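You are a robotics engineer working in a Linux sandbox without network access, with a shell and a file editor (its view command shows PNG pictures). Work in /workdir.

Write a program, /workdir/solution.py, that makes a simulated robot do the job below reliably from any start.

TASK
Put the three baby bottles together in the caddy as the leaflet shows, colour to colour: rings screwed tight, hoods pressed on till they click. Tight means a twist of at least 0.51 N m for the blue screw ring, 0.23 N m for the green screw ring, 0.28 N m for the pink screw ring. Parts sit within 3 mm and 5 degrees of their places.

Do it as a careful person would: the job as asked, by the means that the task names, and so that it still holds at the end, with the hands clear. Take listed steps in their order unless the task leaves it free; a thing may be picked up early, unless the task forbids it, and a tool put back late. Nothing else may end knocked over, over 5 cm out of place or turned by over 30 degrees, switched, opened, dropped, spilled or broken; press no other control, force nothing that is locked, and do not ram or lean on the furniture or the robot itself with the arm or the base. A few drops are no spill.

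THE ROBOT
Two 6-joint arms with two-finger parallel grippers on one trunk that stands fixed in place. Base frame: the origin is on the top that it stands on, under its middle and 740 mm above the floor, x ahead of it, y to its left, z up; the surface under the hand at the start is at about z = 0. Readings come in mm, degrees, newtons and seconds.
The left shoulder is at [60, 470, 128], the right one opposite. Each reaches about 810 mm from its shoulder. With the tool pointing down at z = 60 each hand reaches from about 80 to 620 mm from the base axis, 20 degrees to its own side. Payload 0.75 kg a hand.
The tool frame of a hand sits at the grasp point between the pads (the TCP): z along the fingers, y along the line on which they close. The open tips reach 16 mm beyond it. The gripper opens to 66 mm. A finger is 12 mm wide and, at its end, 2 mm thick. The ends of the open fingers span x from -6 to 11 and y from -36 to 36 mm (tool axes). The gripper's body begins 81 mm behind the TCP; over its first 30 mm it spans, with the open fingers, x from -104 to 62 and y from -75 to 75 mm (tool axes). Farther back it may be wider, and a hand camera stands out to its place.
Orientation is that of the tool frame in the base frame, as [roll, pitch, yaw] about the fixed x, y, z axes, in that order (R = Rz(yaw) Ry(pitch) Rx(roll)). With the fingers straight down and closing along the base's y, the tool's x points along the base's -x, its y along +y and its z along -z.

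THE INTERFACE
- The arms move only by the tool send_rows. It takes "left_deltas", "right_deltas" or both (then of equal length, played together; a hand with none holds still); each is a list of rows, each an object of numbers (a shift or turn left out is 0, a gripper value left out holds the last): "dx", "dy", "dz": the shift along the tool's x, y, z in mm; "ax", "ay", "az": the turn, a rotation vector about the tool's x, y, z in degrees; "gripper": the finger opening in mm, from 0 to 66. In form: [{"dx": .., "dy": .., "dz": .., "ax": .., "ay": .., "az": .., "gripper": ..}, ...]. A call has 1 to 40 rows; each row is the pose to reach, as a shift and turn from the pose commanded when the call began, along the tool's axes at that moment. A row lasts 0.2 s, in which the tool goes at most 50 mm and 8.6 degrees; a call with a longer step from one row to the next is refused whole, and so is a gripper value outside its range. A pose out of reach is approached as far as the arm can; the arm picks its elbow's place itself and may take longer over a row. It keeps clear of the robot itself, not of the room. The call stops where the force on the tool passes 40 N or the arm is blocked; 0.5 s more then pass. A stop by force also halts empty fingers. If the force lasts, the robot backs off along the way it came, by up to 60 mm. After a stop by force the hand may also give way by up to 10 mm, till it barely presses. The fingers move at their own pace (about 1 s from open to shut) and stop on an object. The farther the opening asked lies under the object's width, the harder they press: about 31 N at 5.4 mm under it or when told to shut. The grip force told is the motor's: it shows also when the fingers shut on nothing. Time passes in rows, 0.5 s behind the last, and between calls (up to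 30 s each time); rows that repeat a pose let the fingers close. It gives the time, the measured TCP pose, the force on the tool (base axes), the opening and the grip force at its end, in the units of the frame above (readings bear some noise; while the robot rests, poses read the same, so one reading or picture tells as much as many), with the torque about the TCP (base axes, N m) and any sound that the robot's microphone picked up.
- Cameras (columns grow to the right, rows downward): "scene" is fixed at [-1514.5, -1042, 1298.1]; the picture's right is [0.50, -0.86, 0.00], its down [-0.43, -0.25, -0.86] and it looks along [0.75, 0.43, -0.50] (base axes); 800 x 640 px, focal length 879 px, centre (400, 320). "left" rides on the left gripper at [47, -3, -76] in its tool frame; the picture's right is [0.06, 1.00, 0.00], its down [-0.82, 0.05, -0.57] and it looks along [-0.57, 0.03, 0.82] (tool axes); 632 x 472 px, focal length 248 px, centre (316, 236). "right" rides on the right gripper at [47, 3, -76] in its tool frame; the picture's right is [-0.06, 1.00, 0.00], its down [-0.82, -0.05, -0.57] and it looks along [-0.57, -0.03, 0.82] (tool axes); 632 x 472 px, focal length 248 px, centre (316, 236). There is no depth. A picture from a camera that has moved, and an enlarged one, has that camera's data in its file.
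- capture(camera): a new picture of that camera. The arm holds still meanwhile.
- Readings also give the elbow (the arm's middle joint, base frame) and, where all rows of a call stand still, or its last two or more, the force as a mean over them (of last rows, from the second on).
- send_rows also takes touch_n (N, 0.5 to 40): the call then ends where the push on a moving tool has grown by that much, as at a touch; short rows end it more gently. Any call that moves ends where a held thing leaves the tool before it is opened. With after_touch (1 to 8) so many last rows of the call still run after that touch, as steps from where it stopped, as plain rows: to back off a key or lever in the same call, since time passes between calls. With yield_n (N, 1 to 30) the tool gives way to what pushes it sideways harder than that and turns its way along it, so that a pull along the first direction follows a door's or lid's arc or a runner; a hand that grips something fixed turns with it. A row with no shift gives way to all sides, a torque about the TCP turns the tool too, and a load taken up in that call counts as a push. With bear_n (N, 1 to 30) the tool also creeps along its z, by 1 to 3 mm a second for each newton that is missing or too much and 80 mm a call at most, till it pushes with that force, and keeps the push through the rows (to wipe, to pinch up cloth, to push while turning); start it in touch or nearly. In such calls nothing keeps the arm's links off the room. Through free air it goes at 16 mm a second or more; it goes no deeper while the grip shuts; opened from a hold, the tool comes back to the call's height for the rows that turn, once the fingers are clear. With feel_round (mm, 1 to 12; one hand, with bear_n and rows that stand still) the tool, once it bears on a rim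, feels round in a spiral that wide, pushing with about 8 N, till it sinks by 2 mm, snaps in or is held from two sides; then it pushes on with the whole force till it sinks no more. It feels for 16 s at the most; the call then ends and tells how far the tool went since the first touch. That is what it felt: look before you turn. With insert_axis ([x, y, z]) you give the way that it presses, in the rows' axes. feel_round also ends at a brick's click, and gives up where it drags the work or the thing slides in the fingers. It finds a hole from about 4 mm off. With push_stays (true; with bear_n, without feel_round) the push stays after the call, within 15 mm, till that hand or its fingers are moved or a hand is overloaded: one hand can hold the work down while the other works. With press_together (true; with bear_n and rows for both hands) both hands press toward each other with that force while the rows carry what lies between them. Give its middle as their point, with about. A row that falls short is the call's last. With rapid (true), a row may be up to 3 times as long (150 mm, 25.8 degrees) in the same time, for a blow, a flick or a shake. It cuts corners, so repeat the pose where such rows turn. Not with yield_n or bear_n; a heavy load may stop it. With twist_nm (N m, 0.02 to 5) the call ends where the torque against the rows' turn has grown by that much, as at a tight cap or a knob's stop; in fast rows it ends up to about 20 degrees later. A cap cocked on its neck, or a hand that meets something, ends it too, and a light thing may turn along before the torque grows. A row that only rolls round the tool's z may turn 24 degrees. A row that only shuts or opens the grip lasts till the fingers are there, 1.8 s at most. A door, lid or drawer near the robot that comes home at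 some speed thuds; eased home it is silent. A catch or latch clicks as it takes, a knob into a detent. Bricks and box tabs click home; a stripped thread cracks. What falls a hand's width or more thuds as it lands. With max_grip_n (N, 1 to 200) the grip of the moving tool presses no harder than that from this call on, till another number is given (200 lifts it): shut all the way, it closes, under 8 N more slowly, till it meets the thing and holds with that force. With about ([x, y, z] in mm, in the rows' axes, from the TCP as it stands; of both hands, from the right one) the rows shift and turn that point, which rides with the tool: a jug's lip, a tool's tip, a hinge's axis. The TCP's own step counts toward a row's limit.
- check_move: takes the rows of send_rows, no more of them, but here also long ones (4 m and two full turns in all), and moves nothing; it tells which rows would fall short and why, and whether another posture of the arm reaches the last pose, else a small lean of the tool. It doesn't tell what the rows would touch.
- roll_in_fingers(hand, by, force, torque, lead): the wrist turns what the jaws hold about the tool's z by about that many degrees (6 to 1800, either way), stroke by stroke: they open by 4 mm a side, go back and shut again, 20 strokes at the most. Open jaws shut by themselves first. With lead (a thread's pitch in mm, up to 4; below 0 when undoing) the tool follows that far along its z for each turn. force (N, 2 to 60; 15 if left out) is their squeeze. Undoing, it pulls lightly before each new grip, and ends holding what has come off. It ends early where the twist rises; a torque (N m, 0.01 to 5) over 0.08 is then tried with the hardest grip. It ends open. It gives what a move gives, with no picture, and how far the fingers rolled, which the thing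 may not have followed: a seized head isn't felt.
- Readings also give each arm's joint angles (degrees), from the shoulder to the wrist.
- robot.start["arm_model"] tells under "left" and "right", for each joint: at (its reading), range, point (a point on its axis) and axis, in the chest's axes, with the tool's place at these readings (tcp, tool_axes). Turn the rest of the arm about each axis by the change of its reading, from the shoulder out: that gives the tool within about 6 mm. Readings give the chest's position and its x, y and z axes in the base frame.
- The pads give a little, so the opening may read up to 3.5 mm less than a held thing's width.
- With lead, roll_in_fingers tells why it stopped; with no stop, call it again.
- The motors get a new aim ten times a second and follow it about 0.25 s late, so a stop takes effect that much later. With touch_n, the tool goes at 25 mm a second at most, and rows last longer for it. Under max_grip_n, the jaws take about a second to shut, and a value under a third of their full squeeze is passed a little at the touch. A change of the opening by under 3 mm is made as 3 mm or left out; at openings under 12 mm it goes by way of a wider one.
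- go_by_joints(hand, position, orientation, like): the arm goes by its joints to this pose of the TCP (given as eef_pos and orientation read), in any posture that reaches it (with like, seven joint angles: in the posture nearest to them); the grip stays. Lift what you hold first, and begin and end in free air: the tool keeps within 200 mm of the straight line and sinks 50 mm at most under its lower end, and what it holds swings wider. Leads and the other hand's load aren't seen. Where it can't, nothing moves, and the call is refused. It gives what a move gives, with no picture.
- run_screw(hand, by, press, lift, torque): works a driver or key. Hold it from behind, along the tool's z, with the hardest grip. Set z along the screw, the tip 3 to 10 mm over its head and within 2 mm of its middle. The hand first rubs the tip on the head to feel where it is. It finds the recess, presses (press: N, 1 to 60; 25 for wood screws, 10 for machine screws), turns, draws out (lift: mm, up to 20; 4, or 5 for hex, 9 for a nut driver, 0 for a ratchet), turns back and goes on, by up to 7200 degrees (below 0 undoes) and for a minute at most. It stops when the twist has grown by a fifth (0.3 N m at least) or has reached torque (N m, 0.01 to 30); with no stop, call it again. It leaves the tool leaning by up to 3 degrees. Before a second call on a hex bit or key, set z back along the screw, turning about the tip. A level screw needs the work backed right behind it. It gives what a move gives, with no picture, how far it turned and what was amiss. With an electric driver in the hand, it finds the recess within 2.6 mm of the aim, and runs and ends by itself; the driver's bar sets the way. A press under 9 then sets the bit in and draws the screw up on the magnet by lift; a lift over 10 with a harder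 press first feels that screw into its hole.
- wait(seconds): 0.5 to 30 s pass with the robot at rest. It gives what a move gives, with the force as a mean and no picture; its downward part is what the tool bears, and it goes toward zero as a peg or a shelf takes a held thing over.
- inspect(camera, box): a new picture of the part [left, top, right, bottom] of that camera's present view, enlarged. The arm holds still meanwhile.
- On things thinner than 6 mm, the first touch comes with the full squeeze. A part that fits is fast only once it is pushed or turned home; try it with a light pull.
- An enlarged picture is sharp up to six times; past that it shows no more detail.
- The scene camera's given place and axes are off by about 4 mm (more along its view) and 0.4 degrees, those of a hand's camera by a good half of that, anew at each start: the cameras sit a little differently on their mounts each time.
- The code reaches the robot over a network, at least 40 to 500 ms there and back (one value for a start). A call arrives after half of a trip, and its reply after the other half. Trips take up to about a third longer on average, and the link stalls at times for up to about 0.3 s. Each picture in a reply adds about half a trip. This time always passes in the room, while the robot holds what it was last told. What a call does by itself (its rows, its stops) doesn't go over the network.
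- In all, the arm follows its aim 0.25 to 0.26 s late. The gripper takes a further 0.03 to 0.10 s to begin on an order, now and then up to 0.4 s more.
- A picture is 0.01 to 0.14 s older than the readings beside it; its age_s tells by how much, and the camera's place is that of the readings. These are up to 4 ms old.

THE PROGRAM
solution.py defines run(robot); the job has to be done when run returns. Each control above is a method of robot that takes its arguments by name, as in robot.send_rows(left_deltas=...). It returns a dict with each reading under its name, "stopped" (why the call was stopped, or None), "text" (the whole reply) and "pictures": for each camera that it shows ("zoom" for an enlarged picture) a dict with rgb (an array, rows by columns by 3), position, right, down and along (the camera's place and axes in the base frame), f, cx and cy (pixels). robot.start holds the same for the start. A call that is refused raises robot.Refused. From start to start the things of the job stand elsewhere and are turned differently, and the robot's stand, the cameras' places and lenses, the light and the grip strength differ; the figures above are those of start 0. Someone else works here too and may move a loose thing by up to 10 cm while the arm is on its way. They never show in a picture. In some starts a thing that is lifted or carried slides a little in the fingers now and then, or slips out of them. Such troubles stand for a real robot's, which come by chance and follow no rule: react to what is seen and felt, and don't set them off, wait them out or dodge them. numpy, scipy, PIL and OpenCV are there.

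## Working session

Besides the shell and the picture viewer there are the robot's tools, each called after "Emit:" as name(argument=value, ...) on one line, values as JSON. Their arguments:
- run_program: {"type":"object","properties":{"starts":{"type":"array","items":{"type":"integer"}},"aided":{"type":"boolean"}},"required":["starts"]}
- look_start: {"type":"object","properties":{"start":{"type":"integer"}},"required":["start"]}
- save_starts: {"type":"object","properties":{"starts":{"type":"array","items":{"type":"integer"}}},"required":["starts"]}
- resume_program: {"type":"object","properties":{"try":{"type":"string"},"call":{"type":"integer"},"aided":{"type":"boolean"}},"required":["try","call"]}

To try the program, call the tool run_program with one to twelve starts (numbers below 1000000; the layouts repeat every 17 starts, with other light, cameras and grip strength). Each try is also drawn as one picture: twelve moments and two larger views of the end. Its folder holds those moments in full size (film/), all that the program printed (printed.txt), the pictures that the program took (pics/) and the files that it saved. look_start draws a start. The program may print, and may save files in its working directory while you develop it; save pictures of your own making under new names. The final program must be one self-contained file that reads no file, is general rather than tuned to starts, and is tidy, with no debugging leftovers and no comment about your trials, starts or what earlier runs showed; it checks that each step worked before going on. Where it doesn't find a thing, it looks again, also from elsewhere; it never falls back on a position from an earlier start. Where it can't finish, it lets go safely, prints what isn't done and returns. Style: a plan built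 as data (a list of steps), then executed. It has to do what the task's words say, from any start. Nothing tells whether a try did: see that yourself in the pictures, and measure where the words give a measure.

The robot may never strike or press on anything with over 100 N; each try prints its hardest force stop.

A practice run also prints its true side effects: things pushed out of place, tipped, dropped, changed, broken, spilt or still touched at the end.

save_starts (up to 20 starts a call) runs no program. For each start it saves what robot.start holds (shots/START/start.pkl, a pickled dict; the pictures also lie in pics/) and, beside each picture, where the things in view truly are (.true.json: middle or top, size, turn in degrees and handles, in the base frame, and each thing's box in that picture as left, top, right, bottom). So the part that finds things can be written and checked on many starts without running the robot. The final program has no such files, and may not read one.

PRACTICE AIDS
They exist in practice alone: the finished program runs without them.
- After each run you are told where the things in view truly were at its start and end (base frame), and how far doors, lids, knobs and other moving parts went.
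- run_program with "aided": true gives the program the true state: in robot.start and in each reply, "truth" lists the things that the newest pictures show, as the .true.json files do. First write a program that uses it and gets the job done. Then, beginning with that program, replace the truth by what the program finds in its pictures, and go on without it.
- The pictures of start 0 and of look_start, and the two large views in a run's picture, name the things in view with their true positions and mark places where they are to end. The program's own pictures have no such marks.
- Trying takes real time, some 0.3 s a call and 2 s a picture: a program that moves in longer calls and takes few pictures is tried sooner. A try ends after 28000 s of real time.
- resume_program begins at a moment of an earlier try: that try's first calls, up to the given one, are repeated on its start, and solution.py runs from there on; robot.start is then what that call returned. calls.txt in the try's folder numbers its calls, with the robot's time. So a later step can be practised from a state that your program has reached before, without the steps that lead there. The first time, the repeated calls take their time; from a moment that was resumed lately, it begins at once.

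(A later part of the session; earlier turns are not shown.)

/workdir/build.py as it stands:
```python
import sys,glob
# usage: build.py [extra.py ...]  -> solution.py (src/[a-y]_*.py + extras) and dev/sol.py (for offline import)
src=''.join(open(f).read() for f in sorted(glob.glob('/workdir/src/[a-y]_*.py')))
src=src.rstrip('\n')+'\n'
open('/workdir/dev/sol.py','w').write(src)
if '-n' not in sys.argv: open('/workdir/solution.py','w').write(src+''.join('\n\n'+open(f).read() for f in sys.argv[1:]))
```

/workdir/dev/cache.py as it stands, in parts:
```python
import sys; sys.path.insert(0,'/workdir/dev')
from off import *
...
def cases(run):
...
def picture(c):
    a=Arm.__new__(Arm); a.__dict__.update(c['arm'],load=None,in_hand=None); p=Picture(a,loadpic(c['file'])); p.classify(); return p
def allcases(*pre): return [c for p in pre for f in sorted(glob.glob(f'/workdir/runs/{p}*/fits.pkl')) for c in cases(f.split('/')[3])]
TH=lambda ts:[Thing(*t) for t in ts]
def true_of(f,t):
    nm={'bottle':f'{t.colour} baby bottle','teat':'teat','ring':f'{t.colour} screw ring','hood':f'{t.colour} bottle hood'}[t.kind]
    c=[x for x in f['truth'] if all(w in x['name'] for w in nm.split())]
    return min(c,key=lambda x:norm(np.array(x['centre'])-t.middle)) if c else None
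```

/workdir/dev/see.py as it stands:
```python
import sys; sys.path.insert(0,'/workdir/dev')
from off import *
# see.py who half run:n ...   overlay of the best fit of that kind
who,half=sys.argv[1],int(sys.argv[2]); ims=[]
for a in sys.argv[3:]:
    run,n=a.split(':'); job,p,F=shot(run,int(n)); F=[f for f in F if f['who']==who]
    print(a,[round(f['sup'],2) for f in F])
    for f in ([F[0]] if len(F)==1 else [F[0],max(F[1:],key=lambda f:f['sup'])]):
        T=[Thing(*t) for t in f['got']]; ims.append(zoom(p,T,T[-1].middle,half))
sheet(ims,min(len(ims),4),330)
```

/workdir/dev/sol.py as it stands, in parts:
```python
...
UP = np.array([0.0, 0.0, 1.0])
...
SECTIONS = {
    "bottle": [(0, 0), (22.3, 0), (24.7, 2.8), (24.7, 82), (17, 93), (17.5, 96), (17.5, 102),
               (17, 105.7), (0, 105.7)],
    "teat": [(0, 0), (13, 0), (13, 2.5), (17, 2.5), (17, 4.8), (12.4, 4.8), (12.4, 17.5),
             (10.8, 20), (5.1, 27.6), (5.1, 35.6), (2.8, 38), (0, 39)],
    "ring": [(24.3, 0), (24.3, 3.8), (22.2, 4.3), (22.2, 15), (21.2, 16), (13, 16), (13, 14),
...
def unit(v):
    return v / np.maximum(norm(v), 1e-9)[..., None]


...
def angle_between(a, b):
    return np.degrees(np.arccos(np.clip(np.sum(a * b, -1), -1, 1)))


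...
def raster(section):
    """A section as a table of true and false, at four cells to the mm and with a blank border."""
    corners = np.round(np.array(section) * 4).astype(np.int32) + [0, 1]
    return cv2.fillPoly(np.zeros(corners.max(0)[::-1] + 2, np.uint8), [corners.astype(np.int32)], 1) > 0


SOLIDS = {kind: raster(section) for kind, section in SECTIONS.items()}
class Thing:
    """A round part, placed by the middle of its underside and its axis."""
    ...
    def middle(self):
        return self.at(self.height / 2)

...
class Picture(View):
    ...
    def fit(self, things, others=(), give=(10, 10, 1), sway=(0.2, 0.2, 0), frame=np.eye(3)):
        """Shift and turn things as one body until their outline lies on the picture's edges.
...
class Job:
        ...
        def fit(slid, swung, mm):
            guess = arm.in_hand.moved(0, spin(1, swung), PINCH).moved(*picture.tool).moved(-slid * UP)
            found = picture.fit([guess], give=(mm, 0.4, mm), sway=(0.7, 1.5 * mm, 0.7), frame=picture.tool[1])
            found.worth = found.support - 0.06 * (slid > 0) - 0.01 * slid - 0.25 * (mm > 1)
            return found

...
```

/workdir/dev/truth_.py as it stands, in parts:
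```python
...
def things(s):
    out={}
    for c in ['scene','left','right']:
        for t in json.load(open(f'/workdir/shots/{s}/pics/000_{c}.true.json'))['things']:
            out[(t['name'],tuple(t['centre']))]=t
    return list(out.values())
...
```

Emit:
resume_program(try="055_start162", call=305, aided=true)

```text
start 162: the program ran to its end; ended at 502 s after 76 calls; force stops 0; side effects: none; picture: runs/057_start162/film.png
truly, at the start (base frame, mm): bottle caddy middle [327.0, -43.0, 17.0], turned -93.0 degrees; blue baby bottle middle [427.0, -244.0, 53.0], turned 98.0 degrees; bottle teat middle [340.0, 215.0, 20.0], turned -154.0 degrees; green baby bottle middle [130.0, -202.0, 53.0], turned -36.0 degrees; bottle teat middle [216.0, 15.0, 20.0], turned 57.0 degrees; pink baby bottle middle [245.0, -244.0, 53.0], turned 32.0 degrees; bottle teat middle [407.0, 417.0, 20.0], turned -174.0 degrees; blue screw ring middle [361.0, 301.0, 8.0], turned 77.0 degrees; blue bottle hood middle [175.0, -81.0, 26.0], turned -27.0 degrees; green screw ring middle [104.0, 271.0, 8.0], turned 130.0 degrees; green bottle hood middle [213.0, -458.0, 26.0], turned -8.0 degrees; pink screw ring middle [295.0, 142.0, 8.0], turned 19.0 degrees; pink bottle hood middle [515.0, -369.0, 26.0], turned -154.0 degrees; baby bottle leaflet middle [580.0, -39.0, 133.0], turned -89.0 degrees
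truly, at the end (base frame, mm): bottle caddy middle [327.0, -43.0, 17.0], turned -93.0 degrees; blue baby bottle middle [333.0, 42.0, 63.0], turned 0.0 degrees; bottle teat middle [327.0, -44.0, 133.0], turned 134.0 degrees; green baby bottle middle [327.0, -43.0, 63.0], turned -58.0 degrees; bottle teat middle [331.0, 41.0, 133.0], turned 62.0 degrees; pink baby bottle middle [322.0, -126.0, 63.0], turned 31.0 degrees; bottle teat middle [322.0, -127.0, 133.0], turned -56.0 degrees; blue screw ring middle [432.0, 148.0, 22.0], turned 34.0 degrees; blue bottle hood middle [175.0, -81.0, 26.0], turned -27.0 degrees; green screw ring middle [104.0, 271.0, 8.0], turned 130.0 degrees; green bottle hood middle [213.0, -458.0, 26.0], turned -8.0 degrees; pink screw ring middle [295.0, 142.0, 8.0], turned 19.0 degrees; pink bottle hood middle [515.0, -369.0, 26.0], turned -154.0 degrees; baby bottle leaflet middle [580.0, -39.0, 133.0], turned -89.0 degrees
2.0, 148.0, 22.0] yaw 34.0 tilt 102
  [362] notice blue ring True [426.4 148.   23.2] axis [ 0.09  0.98 -0.17] | [432.0, 148.0, 22.0] yaw 34.0 tilt 102
  [362] search blue ring [426.4 148.   23.2] axis [ 0.09  0.98 -0.17] tilt 100 | [432.0, 148.0, 22.0] yaw 34.0 tilt 102
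  [362] relay blue ring tilt 100 to [420. 150.   8.] tilt 0 by left -40
  [366] fit ring locate sup 0.50 seen 1.00 d [-0.1 -4.2  0.3] -> [426.3 143.8  23.5] tilt 100.0 | [432.0, 148.0, 22.0] yaw 34.0 tilt 102
  [369] fit ring look sup 0.43 seen 1.00 d [ 1.2 -5.1 -1.7] -> [427.4 138.7  21.5] tilt 100.0 | [432.0, 148.0, 22.0] yaw 34.0 tilt 102
  [369] fit ring locate sup 0.40 seen 1.00 d [ 1.3 -4.4 -1.3] -> [427.6 139.4  21.9] tilt 100.0 | [432.0, 148.0, 22.0] yaw 34.0 tilt 102
TROUBLE 369 the blue ring is not where it was
  [375] notice blue ring True [426.4 145.   23.2] axis [ 0.06  0.98 -0.17] | [432.0, 148.0, 22.0] yaw 34.0 tilt 102
  [375] search blue ring [426.4 145.   23.2] axis [ 0.06  0.98 -0.17] tilt 100 | [432.0, 148.0, 22.0] yaw 34.0 tilt 102
  [375] relay blue ring tilt 100 to [420. 150.   8.] tilt 0 by left -40
  [378] fit ring locate sup 0.47 seen 1.00 d [ 0.3 -0.5  0.2] -> [426.6 144.5  23.4] tilt 100.0 | [432.0, 148.0, 22.0] yaw 34.0 tilt 102
  [381] fit ring look sup 0.39 seen 1.00 d [-0.1 -5.4 -1.3] -> [426.5 139.2  21.9] tilt 100.0 | [432.0, 148.0, 22.0] yaw 34.0 tilt 102
  [381] fit ring locate sup 0.35 seen 1.00 d [-0.1 -4.8 -1. ] -> [426.5 139.7  22.2] tilt 100.0 | [432.0, 148.0, 22.0] yaw 34.0 tilt 102
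TROUBLE 381 the blue ring is not where it was
TROUBLE the blue ring is not where it was
Traceback (most recent call last):
  File "solution.py", line 1776, in run
    try: getattr(job,action)(*args); break
         ~~~~~~~~~~~~~~~~~~~^^^^^^^
  File "solution.py", line 1509, in put
    self.fetch(kind, stack)
    ~~~~~~~~~~^^^^^^^^^^^^^
  File "solution.py", line 1526, in fetch
    self.pick(arm, thing, lean)
    ~~~~~~~~~^^^^^^^^^^^^^^^^^^
  File "solution.py", line 1716, in w
    r=f(s,*a,**k); x=show(s,r,*a,**k)
  File "solution.py", line 1414, in pick
    self.locate(self.look(arm), [thing])
    ~~~~~~~~~~~^^^^^^^^^^^^^^^^^^^^^^^^^
  File "solution.py", line 1364, in locate
    raise Trouble(f"the {things[0]} is not where it was")
<run_path>.Trouble: the blue ring is not where it was

RESULT 7 calls 381 real 134 ['7@337 blue ring is not where it was', '7@353 blue ring is not where it was', '7@369 blue ring is not where it was', '7@381 blue ring is not where it was']
```

```bash
cd /workdir; grep -v "see_load\|^\.\.\.\.\|^  File\|^    " runs/057_start162/printed.txt | cut -c1-200 | head -70
```

```text
== 7 put ['ring', 'blue'] n=305 real 0
  [309] notice blue ring True [379.1 128.9   8. ] axis [ 0. -0. -1.] | [385.0, 127.0, 8.0] yaw 91.0 tilt 180
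  [309] search blue ring [379.1 128.9   8. ] axis [ 0. -0. -1.] tilt 180 | [385.0, 127.0, 8.0] yaw 91.0 tilt 180
  [309] relay blue ring tilt 180 to [420. 150.  23.] tilt 100 by left -130
  [312] fit ring locate sup 0.70 seen 1.00 d [ 0.1 -5.5  0.6] -> [379.2 123.4   8.6] tilt 180.0 | [385.0, 127.0, 8.0] yaw 91.0 tilt 180
  [315] fit ring locate sup 0.54 seen 1.00 d [-1.1 -1.7  0.5] -> [378.1 121.6   8.5] tilt 179.9 | [385.0, 127.0, 8.0] yaw 91.0 tilt 180
  [320] picked blue ring left lean -130 gap 44.8 | [384.0, 129.0, 42.0] yaw 87.0 tilt 178
  [323] load [417.7 147.5  43. ] tilt 101.5 gap 44.8
  [325] set_down push [0. 0. 0.] T [0.18 0.24 0.12] Tz -0.04 F [ 2.1 -4.4  4.6] 7 ringz 39.0 rel 110 byaw 0.0 tilt 0 cad [327.0, -43.0] -93.0 
  [326] set_down push [0. 0. 0.] T [0.28 0.07 0.07] Tz -0.00 F [ 3.8 -3.8  4. ] 7 ringz 28.0 rel 111 byaw 0.0 tilt 0 cad [327.0, -43.0] -93.0 
  [328] placed blue ring at [420.  150.   23.2] | [432.0, 148.0, 22.0] yaw 34.0 tilt 102
  [331] notice blue ring True [426.3 146.9  23.2] axis [ 0.06  0.98 -0.17] | [432.0, 148.0, 22.0] yaw 34.0 tilt 102
  [331] search blue ring [426.3 146.9  23.2] axis [ 0.06  0.98 -0.17] tilt 100 | [432.0, 148.0, 22.0] yaw 34.0 tilt 102
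  [331] relay blue ring tilt 100 to [420. 150.   8.] tilt 0 by left -40
  [334] fit ring locate sup 0.53 seen 1.00 d [ 0.8 -1.3  0.6] -> [427.  145.6  23.8] tilt 100.0 | [432.0, 148.0, 22.0] yaw 34.0 tilt 102
  [337] fit ring look sup 0.37 seen 1.00 d [-0.1 -7.2 -0.9] -> [426.9 138.4  22.3] tilt 100.0 | [432.0, 148.0, 22.0] yaw 34.0 tilt 102
  [337] fit ring locate sup 0.39 seen 1.00 d [ 0.  -6.8 -0.7] -> [427.  138.8  22.5] tilt 100.0 | [432.0, 148.0, 22.0] yaw 34.0 tilt 102
TROUBLE 337 the blue ring is not where it was
  [343] notice blue ring False [427.  145.6  23.2] axis [ 0.08  0.98 -0.17] | [432.0, 148.0, 22.0] yaw 34.0 tilt 102
  [346] notice blue ring True [425.9 148.2  23.2] axis [ 0.07  0.98 -0.17] | [432.0, 148.0, 22.0] yaw 34.0 tilt 102
  [346] search blue ring [425.9 148.2  23.2] axis [ 0.07  0.98 -0.17] tilt 100 | [432.0, 148.0, 22.0] yaw 34.0 tilt 102
  [346] relay blue ring tilt 100 to [420. 150.   8.] tilt 0 by left -40
  [350] fit ring locate sup 0.53 seen 1.00 d [ 1.2 -3.2  0.3] -> [427.2 145.1  23.5] tilt 100.0 | [432.0, 148.0, 22.0] yaw 34.0 tilt 102
  [353] fit ring look sup 0.30 seen 1.00 d [-1.3 -1.8  0.2] -> [425.9 143.3  23.4] tilt 100.0 | [432.0, 148.0, 22.0] yaw 34.0 tilt 102
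  [353] notice blue ring False [427.2 145.1  23.2] axis [ 0.1   0.98 -0.17] | [432.0, 148.0, 22.0] yaw 34.0 tilt 102
  [353] fit ring locate sup 0.39 seen 1.00 d [-0.7 -5.7 -1. ] -> [426.4 139.4  22.2] tilt 100.0 | [432.0, 148.0, 22.0] yaw 34.0 tilt 102
TROUBLE 353 the blue ring is not where it was
  [359] notice blue ring False [427.2 145.1  23.2] axis [ 0.1   0.98 -0.17] | [432.0, 148.0, 22.0] yaw 34.0 tilt 102
  [362] notice blue ring True [426.4 148.   23.2] axis [ 0.09  0.98 -0.17] | [432.0, 148.0, 22.0] yaw 34.0 tilt 102
  [362] search blue ring [426.4 148.   23.2] axis [ 0.09  0.98 -0.17] tilt 100 | [432.0, 148.0, 22.0] yaw 34.0 tilt 102
  [362] relay blue ring tilt 100 to [420. 150.   8.] tilt 0 by left -40
  [366] fit ring locate sup 0.50 seen 1.00 d [-0.1 -4.2  0.3] -> [426.3 143.8  23.5] tilt 100.0 | [432.0, 148.0, 22.0] yaw 34.0 tilt 102
  [369] fit ring look sup 0.43 seen 1.00 d [ 1.2 -5.1 -1.7] -> [427.4 138.7  21.5] tilt 100.0 | [432.0, 148.0, 22.0] yaw 34.0 tilt 102
  [369] fit ring locate sup 0.40 seen 1.00 d [ 1.3 -4.4 -1.3] -> [427.6 139.4  21.9] tilt 100.0 | [432.0, 148.0, 22.0] yaw 34.0 tilt 102
TROUBLE 369 the blue ring is not where it was
  [375] notice blue ring True [426.4 145.   23.2] axis [ 0.06  0.98 -0.17] | [432.0, 148.0, 22.0] yaw 34.0 tilt 102
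  [375] search blue ring [426.4 145.   23.2] axis [ 0.06  0.98 -0.17] tilt 100 | [432.0, 148.0, 22.0] yaw 34.0 tilt 102
  [375] relay blue ring tilt 100 to [420. 150.   8.] tilt 0 by left -40
  [378] fit ring locate sup 0.47 seen 1.00 d [ 0.3 -0.5  0.2] -> [426.6 144.5  23.4] tilt 100.0 | [432.0, 148.0, 22.0] yaw 34.0 tilt 102
  [381] fit ring look sup 0.39 seen 1.00 d [-0.1 -5.4 -1.3] -> [426.5 139.2  21.9] tilt 100.0 | [432.0, 148.0, 22.0] yaw 34.0 tilt 102
  [381] fit ring locate sup 0.35 seen 1.00 d [-0.1 -4.8 -1. ] -> [426.5 139.7  22.2] tilt 100.0 | [432.0, 148.0, 22.0] yaw 34.0 tilt 102
TROUBLE 381 the blue ring is not where it was
TROUBLE the blue ring is not where it was
Traceback (most recent call last):
<run_path>.Trouble: the blue ring is not where it was

RESULT 7 calls 381 real 134 ['7@337 blue ring is not where it was', '7@353 blue ring is not where it was', '7@369 blue ring is not where it was', '7@381 blue ring is not where it was']
```

```bash
cd /workdir; python3 dev/see.py locate 90 057_start162:312 057_start162:315 057_start162:334 057_start162:337 2>&1 | tail -4
```

```text
057_start162:312 [np.float64(0.7)]
057_start162:315 [np.float64(0.54)]
057_start162:334 [np.float64(0.53)]
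057_start162:337 [np.float64(0.39)]
```

View /workdir/pics/v.png

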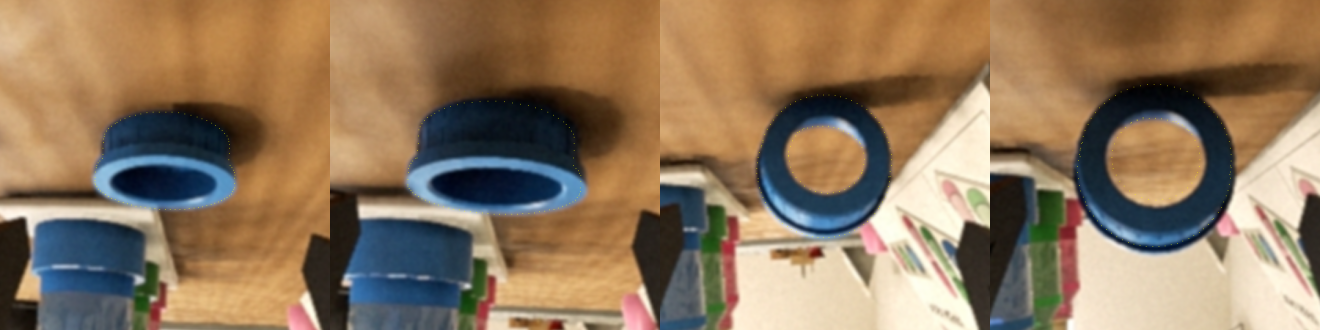

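```bash
cd /workdir; cat > dev/t34.py <<'E'
import sys; sys.path.insert(0,'/workdir/dev')
from cache import *
import sol
C=[c for c in allcases('051_start14','057') if any(f['who'] in('locate','see_load') and f['things'][0][0]=='ring' for f in c['fits'])]
P=[picture(c) for c in C]
base=list(SECTIONS['ring'])
for hole,inner in ((13,18.5),(13.5,18.5),(14,18.5),(14.5,18.5),(14,18)):
    SECTIONS['ring']=[({13:hole,18.5:inner}.get(r,r),h) for r,h in base]; SOLIDS['ring']=raster(SECTIONS['ring'])
    up,ld,odd=[],[],[]
    for c,p in zip(C,P):
        f=[f for f in c['fits'] if f['who'] in('locate','see_load') and f['things'][0][0]=='ring'][0]
        T=TH(f['things']); r=p.fit(T,TH(f['others']),*f['a'],**f['k'])
        if T[0].tilt>20: odd.append((round(r.support,2),round(r.thing.middle[1])))
        else: (up if f['who']=='locate' else ld).append(r.support)
    print(hole,inner,len(up),np.mean(up).round(3),np.min(up).round(2),len(ld),np.mean(ld).round(3),str(odd).replace('np.float64',''))
E
python3 build.py -n; python3 dev/t34.py
```

```text
13 18.5 18 0.931 0.77 9 0.657 [((0.7), 123), ((0.54), 122), ((0.73), 148), ((0.53), 146), ((0.39), 139), ((0.53), 145), ((0.39), 139), ((0.5), 144), ((0.4), 139), ((0.47), 145), ((0.35), 140)]
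13.5 18.5 18 0.922 0.73 9 0.698 [((0.7), 123), ((0.54), 122), ((0.73), 148), ((0.54), 145), ((0.34), 139), ((0.56), 145), ((0.34), 141), ((0.51), 144), ((0.36), 139), ((0.51), 144), ((0.34), 140)]
14 18.5 18 0.872 0.66 9 0.696 [((0.7), 123), ((0.54), 122), ((0.73), 148), ((0.56), 144), ((0.34), 139), ((0.59), 144), ((0.36), 140), ((0.54), 143), ((0.38), 140), ((0.53), 143), ((0.35), 141)]
14.5 18.5 18 0.738 0.55 9 0.65 [((0.7), 123), ((0.54), 122), ((0.73), 148), ((0.54), 143), ((0.35), 140), ((0.55), 143), ((0.4), 140), ((0.52), 142), ((0.36), 139), ((0.51), 142), ((0.34), 140)]
14 18 18 0.871 0.67 9 0.68 [((0.7), 123), ((0.54), 122), ((0.73), 148), ((0.56), 145), ((0.32), 140), ((0.58), 145), ((0.37), 141), ((0.5), 144), ((0.33), 141), ((0.51), 144), ((0.33), 141)]
```

```bash
cd /workdir; cat > dev/t35.py <<'E'
import sys; sys.path.insert(0,'/workdir/dev')
from cache import *
C=[c for c in allcases('057','054','055') if any(f['who']=='locate' and Thing(*f['things'][0]).tilt>20 for f in c['fits'])]
for c in C:
    p=picture(c); f=[f for f in c['fits'] if f['who']=='locate'][0]; T=TH(f['things']); t=true_of(f,T[0])
    s=''
    for gz,sw in((.5,.2),(2,.2),(3,3)):
        r=p.fit(T,TH(f['others']),give=(6,6,gz),sway=(sw,sw,5)); s+=f' | {r.support:.2f} {r.thing.middle-(t["centre"] if t else 0)} {r.thing.tilt:.0f}'
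    print(c['run'][4:],c['n'],T[0],f'view {angle_between(unit(T[0].middle-p.eye),-UP):.0f}',s)
E
python3 dev/t35.py
```

```text
start162 312 blue ring view 66  | 0.70 [-5.8 -3.6  0.6] 180 | 0.75 [-5.4 -0.7  2.1] 180 | 0.76 [-5.3 -0.3  2.3] 180
start162 315 blue ring view 69  | 0.54 [-6.9 -5.4  0.5] 180 | 0.68 [-5.6 -1.2  1.9] 180 | 0.68 [-5.6 -1.1  2. ] 179
start162 334 blue ring view 78  | 0.53 [-5.  -2.4  1.8] 100 | 0.53 [-5.2 -0.9  2.2] 100 | 0.53 [-5.2  0.2  2.5] 101
start162 337 blue ring view 82  | 0.39 [-5.  -9.2  0.5] 100 | 0.39 [ -4.7 -10.    0.2] 100 | 0.42 [-5.3 -9.4  0.1] 101
start162 350 blue ring view 78  | 0.53 [-4.8 -2.9  1.5] 100 | 0.55 [-4.9 -1.6  1.8] 100 | 0.50 [-5.  -0.2  2.3] 101
start162 353 blue ring view 82  | 0.39 [-5.6 -8.6  0.2] 100 | 0.36 [-5.5 -9.4 -0. ] 100 | 0.30 [-6.2 -5.4  1.5] 98
start162 366 blue ring view 78  | 0.50 [-5.7 -4.2  1.5] 100 | 0.47 [-5.  -0.6  2.5] 100 | 0.49 [-5.   0.1  2.6] 101
start162 369 blue ring view 82  | 0.40 [-4.4 -8.6 -0.1] 100 | 0.43 [-4.5 -9.5 -0.5] 100 | 0.40 [-4.2 -9.  -0.6] 101
start162 378 blue ring view 78  | 0.47 [-5.4 -3.5  1.4] 100 | 0.51 [-5.4 -3.2  1.5] 100 | 0.48 [-5.4 -3.9  1.4] 99
start162 381 blue ring view 82  | 0.35 [-5.5 -8.3  0.2] 100 | 0.40 [-5.6 -9.  -0.1] 100 | 0.40 [-5.4 -8.5 -0.2] 101
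start150 304 blue ring view 69  | 0.45 [  5.4  -8.3 -10.2] 180 | 0.48 [  5.9  -9.4 -10.9] 180 | 0.45 [  5.6  -9.5 -10. ] 175
start150 307 blue ring view 74  | 0.29 [  7.   -4.8 -10. ] 180 | 0.36 [  1.8  -6.8 -11. ] 180 | 0.37 [ 2.9 -6.5 -9.9] 175
start151 83 blue bottle view 11  | 0.86 [-2.1  0.7 -0.2] 90 | 0.87 [-2.2  0.8  0.3] 90 | 0.88 [-2.2  0.8  0.3] 90
start151 86 blue bottle view 14  | 0.84 [-2.   0.4 -0. ] 90 | 0.85 [-2.4  0.6  0.7] 90 | 0.89 [-2.8  0.8  1. ] 90
start151 565 blue hood view 28  | 0.92 [-2.2  1.9  1.6] 106 | 0.92 [-2.3  2.1  2.1] 106 | 0.92 [-2.2  1.8  1.6] 105
start151 568 blue hood view 31  | 0.92 [-2.4  2.   1.2] 106 | 0.91 [-2.3  1.8  1. ] 106 | 0.91 [-2.2  1.6  0.7] 105
start151 588 blue hood view 18  | 1.00 [-1.9 -0.8  1.4] 106 | 1.00 [-1.9 -0.8  1.4] 106 | 1.00 [-1.8 -0.8  1.5] 106
start151 591 blue hood view 21  | 0.96 [-1.8 -0.7  1.2] 106 | 0.98 [-1.7 -0.7  0.9] 106 | 1.00 [-1.6 -0.6  0.9] 107
start151 612 blue hood view 8  | 1.00 [-0.4  1.6  1.3] 106 | 1.00 [-0.3  1.5  1. ] 106 | 1.00 [-0.3  1.6  1.4] 105
start151 615 blue hood view 5  | 0.80 [0.  1.6 1.3] 106 | 0.81 [0.  1.6 0.9] 106 | 0.80 [0.  1.6 0.8] 106
start152 287 blue ring view 71  | 0.63 [-4.9 -0.4  0.3] 180 | 0.64 [-4.6 -1.1  0.5] 180 | 0.63 [-4.6 -1.2  0.6] 180
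start152 295 blue ring view 71  | 0.67 [ 426.7 -125.9    8.1] 180 | 0.67 [ 426.8 -126.2    8.3] 180 | 0.66 [ 426.8 -126.4    8.3] 180
start152 301 blue ring view 70  | 0.68 [ 427.  -125.9    8.2] 180 | 0.69 [ 427.2 -126.7    8.5] 180 | 0.69 [ 427.2 -126.7    8.5] 180
start152 304 blue ring view 75  | 0.59 [ 427.1 -126.     8.2] 180 | 0.59 [ 427.1 -126.3    8.3] 180 | 0.60 [ 427.2 -126.4    8.3] 180
start152 312 blue ring view 70  | 0.71 [ 415.  -114.5    8.3] 180 | 0.71 [ 415.2 -115.5    8.7] 180 | 0.73 [ 415.2 -115.7    8.7] 180
start152 318 blue ring view 70  | 0.64 [ 414.4 -114.1    8.2] 180 | 0.64 [ 414.5 -114.6    8.4] 180 | 0.66 [ 414.5 -114.6    8.4] 180
start152 321 blue ring view 74  | 0.65 [ 415.2 -114.3    8.4] 180 | 0.67 [ 415.2 -114.9    8.6] 180 | 0.68 [ 415.2 -114.9    8.6] 180
start152 337 blue ring view 24  | 0.77 [ 413.3 -115.2    8.5] 180 | 0.79 [ 413.1 -114.4   10. ] 180 | 0.80 [ 413.1 -114.2   10.4] 179
start152 340 blue ring view 20  | 0.91 [ 412.9 -115.1    8.8] 180 | 0.91 [ 412.9 -114.9    9.4] 180 | 0.91 [ 412.9 -114.8    9.4] 180
start162 83 blue bottle view 18  | 0.92 [-6.4  0.2  0.5] 90 | 0.94 [-6.4  0.6  1.4] 90 | 0.95 [-6.4  0.7  1.7] 90
start162 86 blue bottle view 16  | 0.97 [-6.5  0.5  0.7] 90 | 0.97 [-6.6  0.8  1.6] 90 | 0.97 [-6.6  0.8  1.8] 90
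start162 312 blue ring view 69  | 0.64 [-6.5 -3.4  0.6] 180 | 0.66 [-5.5 -0.6  1.8] 180 | 0.64 [-5.2  0.1  2.1] 179
start162 320 blue ring view 69  | 0.65 [-5.8 -3.9  0.8] 180 | 0.70 [-5.3  0.4  2.3] 180 | 0.70 [-5.2  1.   2.5] 179
start162 326 blue ring view 69  | 0.74 [-5.1 -3.6  0.6] 180 | 0.79 [-5.1 -1.4  1.5] 180 | 0.78 [-5.1 -1.1  1.6] 179
start162 329 blue ring view 73  | 0.45 [-4.4 -9.4  0.2] 180 | 0.66 [-4.9 -0.6  1.8] 180 | 0.64 [-5.  -0.5  1.8] 180
start162 338 blue ring view 69  | 0.65 [-6.5 -4.4  0.6] 180 | 0.72 [-5.5 -1.4  1.9] 180 | 0.67 [-5.3 -0.9  2.1] 179
start162 346 blue ring view 69  | 0.73 [-4.3 -2.7  0.6] 180 | 0.82 [-5.1  0.   1.8] 180 | 0.81 [-5.2  0.3  1.9] 180
start162 349 blue ring view 73  | 0.49 [-3.  -8.1  0.4] 180 | 0.62 [-5.2  0.3  2.2] 180 | 0.58 [-5.  -0.7  1.9] 179
start162 355 blue ring view 69  | 0.74 [-5.1 -3.5  0.6] 180 | 0.80 [-5.3 -0.3  1.9] 180 | 0.80 [-5.4  0.   2. ] 180
start162 358 blue ring view 74  | 0.51 [-5.1 -4.2  0.9] 180 | 0.63 [-5.1 -0.2  2. ] 180 | 0.61 [-5.1 -0.2  2. ] 180
```

```bash
cd /workdir; awk '/== 13 put/,/== 14/' runs/055_start151/printed.txt | grep -v "see_load\|^\.\.\.\.\|^  File\|^    " | cut -c1-170 | head -60; for s in 150 151 152 162; do awk '/== 1 put/,/== 2/;/== 4 put/,/== 5/' runs/055_start$s/printed.txt | grep "DROP\|search\|relay\|picked\|placed\|TROU" | cut -c1-150; done
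```

```text
== 13 put ['hood', 'blue'] n=540 real 1414
  [543] fit hood locate sup 1.00 seen 1.00 d [-1.7  0.9 -0.2] -> [ 562.9 -384.3   24.9] tilt 0.1 | [565.0, -385.0, 26.0] yaw 159.0 tilt 0
  [546] fit hood locate sup 1.00 seen 1.00 d [-0.1 -0.1 -0.4] -> [ 562.8 -384.4   24.7] tilt 0.1 | [565.0, -385.0, 26.0] yaw 159.0 tilt 0
  [551] picked blue hood right lean 10 gap 42.6 | [566.0, -384.0, 62.0] yaw 159.0 tilt 0
  DROPPED blue hood [ 542. -292.  121.]
TROUBLE 554 the load left the tool
  [562] notice blue hood True [ 505.  -260.5   23.4] axis [-0.39  0.88 -0.28] | [507.0, -260.0, 22.0] yaw -152.0 tilt 106
  [562] search blue hood [ 505.  -260.5   23.4] axis [-0.39  0.88 -0.28] tilt 106 | [507.0, -260.0, 22.0] yaw -152.0 tilt 106
  [562] relay blue hood tilt 106 to [ 450. -300.   26.] tilt 90 by right -90
  [565] fit hood locate sup 0.92 seen 1.00 d [-0.2  2.4  0.2] -> [ 504.8 -258.1   23.6] tilt 105.9 | [507.0, -260.0, 22.0] yaw -152.0 tilt 106
  [568] fit hood locate sup 0.92 seen 1.00 d [-0.2  0.1 -0.2] -> [ 504.6 -258.    23.2] tilt 105.8 | [507.0, -260.0, 22.0] yaw -152.0 tilt 106
  [573] picked blue hood right lean -90 gap 42.4 | [505.0, -259.0, 59.0] yaw -150.0 tilt 106
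  [576] load [ 450.9 -299.1   46.5] tilt 88.8 gap 42.4
  [578] down 3 at [ 473.2 -291.    37.9] F [3.8 2.1 5.7] | [452.0, -301.0, 38.0] yaw -66.0 tilt 91
  [579] down 3 at [ 473.6 -289.7   31.1] F [2.6 0.9 4.5] | [453.0, -300.0, 31.0] yaw -66.0 tilt 91
  [580] down 3 at [ 473.2 -289.5   25.2] F [2.5 2.  9. ] | [453.0, -300.0, 25.0] yaw -66.0 tilt 91
  [582] placed blue hood at [ 450.  -300.    25.6] | [448.0, -304.0, 22.0] yaw -62.0 tilt 106
  [585] notice blue hood True [ 446.  -304.9   23.4] axis [-0.88 -0.39 -0.28] | [448.0, -304.0, 22.0] yaw -62.0 tilt 106
  [585] search blue hood [ 446.  -304.9   23.4] axis [-0.88 -0.39 -0.28] tilt 106 | [448.0, -304.0, 22.0] yaw -62.0 tilt 106
  [585] relay blue hood tilt 106 to [ 450. -300.   26.] tilt 90 by right -100
  [588] fit hood locate sup 1.00 seen 1.00 d [0.1 0.1 0. ] -> [ 446.1 -304.8   23.4] tilt 106.0 | [448.0, -304.0, 22.0] yaw -62.0 tilt 106
  [591] fit hood locate sup 0.96 seen 1.00 d [ 0.   0.1 -0.2] -> [ 446.2 -304.7   23.2] tilt 106.0 | [448.0, -304.0, 22.0] yaw -62.0 tilt 106
  [596] picked blue hood right lean -100 gap 42.3 | [448.0, -305.0, 58.0] yaw -62.0 tilt 106
  [599] load [ 450.4 -300.7   48.4] tilt 90.8 gap 42.3
  [601] down 3 at [ 473.2 -289.7   36.2] F [-0.1  0.3  4.5] | [453.0, -300.0, 36.0] yaw -67.0 tilt 89
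  [602] down 3 at [ 473.  -289.5   26.7] F [3.6 1.  5.4] | [452.0, -300.0, 26.0] yaw -67.0 tilt 90
  [603] down 2 at [ 473.1 -289.4   24.8] F [ 8.2  3.2 16.3] | [453.0, -300.0, 25.0] yaw -67.0 tilt 90
  [605] placed blue hood at [ 450.  -300.    25.6] | [447.0, -302.0, 22.0] yaw -63.0 tilt 106
  [608] notice blue hood True [ 444.3 -302.9   23.4] axis [-0.88 -0.38 -0.28] | [447.0, -302.0, 22.0] yaw -63.0 tilt 106
  [608] search blue hood [ 444.3 -302.9   23.4] axis [-0.88 -0.38 -0.28] tilt 106 | [447.0, -302.0, 22.0] yaw -63.0 tilt 106
  [608] relay blue hood tilt 106 to [ 450. -300.   32.] tilt 20 by right 80
  [612] fit hood locate sup 1.00 seen 1.00 d [ 2.3  2.5 -0.1] -> [ 446.6 -300.4   23.3] tilt 105.9 | [447.0, -302.0, 22.0] yaw -63.0 tilt 106
  [615] fit hood locate sup 0.80 seen 1.00 d [ 0.4  0.1 -0.2] -> [ 447.  -300.4   23.3] tilt 105.9 | [447.0, -302.0, 22.0] yaw -63.0 tilt 106
  [620] picked blue hood right lean 80 gap 42.6 | [444.0, -303.0, 55.0] yaw -62.0 tilt 105
  [624] load [ 449.1 -299.1   55.1] tilt 19.5 gap 42.6
  [626] down 3 at [ 457.5 -304.9   19.8] F [4.8 1.1 4.3] | [454.0, -301.0, 44.0] yaw -150.0 tilt 21
  [627] down 3 at [ 457.2 -304.8   10.5] F [-1.9 -0.3  4.3] | [454.0, -301.0, 35.0] yaw -150.0 tilt 21
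  [628] down 2 at [ 457.6 -304.7    8.3] F [-10.7  -1.    6.4] | [455.0, -301.0, 33.0] yaw -150.0 tilt 20
  [630] placed blue hood at [ 450.  -300.    32.3] | [468.0, -311.0, 26.0] yaw -157.0 tilt 0
  [633] notice blue hood True [ 467.4 -310.1   25.1] axis [0. 0. 1.] | [468.0, -311.0, 26.0] yaw -157.0 tilt 0
  [633] search blue hood [ 467.4 -310.1   25.1] axis [0. 0. 1.] tilt 0 | [468.0, -311.0, 26.0] yaw -157.0 tilt 0
  [636] fit hood locate sup 1.00 seen 1.00 d [ 1.1 -0.5 -0.2] -> [ 468.4 -310.6   24.9] tilt 0.1 | [468.0, -311.0, 26.0] yaw -157.0 tilt 0
  [639] fit hood locate sup 0.90 seen 1.00 d [-0.1  0.4 -0.4] -> [ 468.3 -310.2   24.7] tilt 0.0 | [468.0, -311.0, 26.0] yaw -157.0 tilt 0
  [644] picked blue hood right lean 10 gap 43.0 | [469.0, -308.0, 59.0] yaw -158.0 tilt 0
  [647] load [ 409.9 -167.   226.2] tilt 1.3 gap 43.0
  [647] fit ring locate sup 0.85 seen 0.89 d [ 2.4  1.1 -0.1] -> [ 431.5 -165.8  112.9] tilt 0.2 | [432.0, -166.0, 113.0] yaw -88.0 tilt 0
  [651] down 3 at [ 431.5 -165.1  119.9] F [5.9 3.3 7.5] | [434.0, -166.0, 146.0] yaw -130.0 tilt 0
  [652] down 2 at [ 431.7 -165.1  117. ] F [ 6.1  3.7 10.3] | [436.0, -166.0, 144.0] yaw -132.0 tilt 7
  [654] placed blue hood at [ 431.4 -166.1  134.1] | [432.0, -167.0, 136.0] yaw -129.0 tilt 0
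  [657] fit hood locate sup 0.78 seen 1.00 d [-0.1 -0.9  0.2] -> [ 431.3 -166.7  134.3] tilt 0.1 | [432.0, -167.0, 136.0] yaw -129.0 tilt 0
  [657] fit hood check_top sup 0.69 seen 1.00 d [0.1 0.5 0.3] -> [ 431.4 -166.5  134.4] tilt 2.7 | [432.0, -167.0, 136.0] yaw -129.0 tilt 0
== 14 press ['hood', 'blue'] n=657 real 1710
  [67] picked blue bottle right lean 20 gap 48.6 | [330.0, -274.0, 89.0] yaw 10.0 tilt 0
  DROPPED blue bottle [ 373. -203.  113.]
TROUBLE 70 the load left the tool
  [78] search blue bottle [ 371.8 -202.7   52.8] axis [0. 0. 1.] tilt 0 | [370.0, -199.0, 53.0] yaw 17.0 tilt 0
  [89] picked blue bottle right lean 20 gap 48.3 | [369.0, -200.0, 86.0] yaw 18.0 tilt 1
  [101] placed blue bottle at [343.3  55.6  62.8] | [339.0, 59.0, 63.0] yaw 8.0 tilt 0
  [169] picked teat left lean -20 gap 18.6 | [232.0, 112.0, 54.0] yaw -55.0 tilt 1
  DROPPED teat [279.  93. 122.]
TROUBLE 172 the load left the tool
  [180] search teat [254.7 -27.7  19.5] axis [0. 0. 1.] tilt 0 | [252.0, -25.0, 20.0] yaw -71.0 tilt 0
  [194] picked teat left lean -10 gap 18.2 | [251.0, -26.0, 52.0] yaw -70.0 tilt 0
  [204] placed teat at [342.5  55.4 132.5] | [338.0, 58.0, 133.0] yaw -62.0 tilt 0
  [68] picked blue bottle right lean 20 gap 47.2 | [172.0, -348.0, 86.0] yaw -166.0 tilt 0
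  DROPPED blue bottle [ 238. -300.  102.]
TROUBLE 71 the load left the tool
  [79] search blue bottle [ 316.2 -331.2   24.7] axis [ 0.92 -0.39  0.  ] tilt 90 | [316.0, -331.0, 25.0] yaw -113.0 tilt 90
  [79] relay blue bottle tilt 90 to [ 360. -240.   53.] tilt 0 by right 90
  [91] picked blue bottle right lean 90 gap 47.5 | [317.0, -331.0, 58.0] yaw -112.0 tilt 91
  [101] placed blue bottle at [ 360.  -240.    52.8] | [363.0, -239.0, 53.0] yaw 148.0 tilt 0
  [104] search blue bottle [ 361.6 -237.7   52.8] axis [0. 0. 1.] tilt 0 | [363.0, -239.0, 53.0] yaw 148.0 tilt 0
  [115] picked blue bottle right lean 20 gap 48.1 | [363.0, -239.0, 87.0] yaw 149.0 tilt 0
  [127] placed blue bottle at [ 428.  -166.    62.8] | [431.0, -166.0, 63.0] yaw 140.0 tilt 0
  [194] picked teat right lean -30 gap 18.6 | [401.0, 103.0, 55.0] yaw -28.0 tilt 0
  DROPPED teat [459. -65. 135.]
TROUBLE 197 the load left the tool
  [205] search teat [460.1 -69.4  19.5] axis [0. 0. 1.] tilt 0 | [461.0, -69.0, 20.0] yaw -24.0 tilt 0
  [216] picked teat right lean 0 gap 18.4 | [460.0, -71.0, 58.0] yaw -25.0 tilt 0
  [226] placed teat at [ 429.6 -166.7  132.5] | [432.0, -167.0, 133.0] yaw 7.0 tilt 0
  [68] picked blue bottle right lean 30 gap 48.9 | [39.0, -270.0, 87.0] yaw -119.0 tilt 0
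  DROPPED blue bottle [  74. -229.  107.]
TROUBLE 71 the load left the tool
  [79] search blue bottle [  77.9 -222.8   52.8] axis [0. 0. 1.] tilt 0 | [83.0, -222.0, 53.0] yaw -107.0 tilt 0
  [90] picked blue bottle right lean 20 gap 48.3 | [83.0, -222.0, 88.0] yaw -108.0 tilt 1
  [102] placed blue bottle at [ 317.7 -202.3   62.8] | [324.0, -200.0, 63.0] yaw -148.0 tilt 0
  [167] picked teat right lean -20 gap 18.6 | [189.0, -206.0, 55.0] yaw -80.0 tilt 0
  DROPPED teat [ 231. -173.  117.]
TROUBLE 170 the load left the tool
  [178] search teat [ 229.3 -172.8   19.5] axis [0. 0. 1.] tilt 0 | [235.0, -171.0, 20.0] yaw -97.0 tilt 0
  [189] picked teat right lean -10 gap 18.5 | [232.0, -169.0, 55.0] yaw -99.0 tilt 1
  [199] placed teat at [ 318.5 -201.2  132.5] | [323.0, -199.0, 133.0] yaw -133.0 tilt 0
  [67] picked blue bottle right lean 20 gap 48.8 | [430.0, -243.0, 89.0] yaw 97.0 tilt 0
  DROPPED blue bottle [ 420. -143.  119.]
TROUBLE 70 the load left the tool
  [78] search blue bottle [441.9 -48.4  24.7] axis [0.06 1.   0.  ] tilt 90 | [448.0, -48.0, 25.0] yaw -3.0 tilt 90
  [78] relay blue bottle tilt 90 to [450. -30.  53.] tilt 0 by left 60
  [91] picked blue bottle left lean 60 gap 48.8 | [446.0, -46.0, 56.0] yaw -3.0 tilt 90
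  [100] placed blue bottle at [450.  -30.   52.8] | [455.0, -30.0, 53.0] yaw -32.0 tilt 0
  [106] search blue bottle [449.5 -30.5  52.8] axis [0. 0. 1.] tilt 0 | [455.0, -30.0, 53.0] yaw -32.0 tilt 0
  [119] picked blue bottle right lean 20 gap 48.2 | [455.0, -32.0, 85.0] yaw -31.0 tilt 0
  [130] placed blue bottle at [326.7  41.1  62.8] | [333.0, 41.0, 63.0] yaw -1.0 tilt 0
  [196] picked teat left lean -20 gap 18.7 | [214.0, 18.0, 53.0] yaw 57.0 tilt 0
  DROPPED teat [265.  52. 129.]
TROUBLE 199 the load left the tool
  [207] search teat [263.8  52.1  19.5] axis [0. 0. 1.] tilt 0 | [270.0, 52.0, 20.0] yaw 48.0 tilt 0
  [219] picked teat left lean -20 gap 18.5 | [268.0, 52.0, 53.0] yaw 49.0 tilt 1
  [230] placed teat at [326.4  40.8 132.5] | [331.0, 41.0, 133.0] yaw 62.0 tilt 0
```

```bash
cd /workdir; cat > dev/t36.py <<'E'
import sys; sys.path.insert(0,'/workdir/dev')
from cache import *
rows=[]
for run in ['051_start141','051_start143','051_start146','051_start159','050_start136','050_start137']:
    R=[]
    for c in cases(run):
        fs=[f for f in c['fits'] if f['who']=='locate' and f['sup']>.5]
        if not fs: continue
        f=fs[0]; T=TH(f['things']); k=int(len(T)>1)
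        if T[k].kind=='cup' or T[0].tilt>20: continue
        t=true_of(f,T[k])
        if not t: continue
        p=picture(c); d=T[k].middle-p.eye
        E=[(lambda r:(*(r.things[k].middle-t['centre']),r.support))(p.fit(T,TH(f['others']),give=(6,6,gz),sway=(.2,.2,5))) for gz in(.5,1.2,2.5)]
        R.append((f['hand'],T[k].middle,unit(d[:2]),angle_between(unit(d),-UP),np.array(E),k))
    for h in('left','right'):
        S=[r for r in R if r[0]==h]
        if len(S)<12: continue
        A=np.array([[1,*r[1][:2]/300] for r in S]); res=[]
        for v in range(3):
            e=np.array([r[4][v,:2] for r in S]); res.append(e-A@np.linalg.lstsq(A,e,rcond=None)[0])
        rows+=[(r[5],r[3],*[res[v][i]@r[2] for v in range(3)],*r[4][:,3]) for i,r in enumerate(S)]
rows=np.array(rows); np.set_printoptions(precision=2)
for k in(0,1):
  for lo,hi in((0,30),(30,45),(45,60),(60,90)):
    m=rows[(rows[:,0]==k)&(rows[:,1]>=lo)&(rows[:,1]<hi)]
    if len(m): print(k,lo,hi,len(m),'mean',m[:,2:5].mean(0),'rms',np.sqrt((m[:,2:5]**2).mean(0)),'sup',m[:,5:].mean(0))
E
timeout 560 python3 dev/t36.py
```

```text
0 0 30 53 mean [0.15 0.12 0.14] rms [0.7  0.72 0.75] sup [0.94 0.95 0.95]
0 30 45 73 mean [0.08 0.09 0.11] rms [1.35 1.4  1.47] sup [0.91 0.91 0.91]
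0 45 60 10 mean [0.68 0.69 0.68] rms [1.19 1.22 1.23] sup [0.89 0.89 0.89]
0 60 90 9 mean [-0.41 -0.07  0.06] rms [0.67 0.39 0.42] sup [0.85 0.85 0.85]
1 0 30 90 mean [-0.01 -0.01  0.  ] rms [0.88 0.84 0.8 ] sup [0.82 0.82 0.82]
1 30 45 69 mean [ 0.02  0.   -0.05] rms [0.78 0.81 0.91] sup [0.8  0.81 0.81]
1 45 60 56 mean [-0.7  -0.64 -0.56] rms [1.21 1.14 1.14] sup [0.79 0.8  0.8 ]
1 60 90 2 mean [-0.49 -0.83 -0.98] rms [0.5  0.94 1.09] sup [0.84 0.82 0.83]
```

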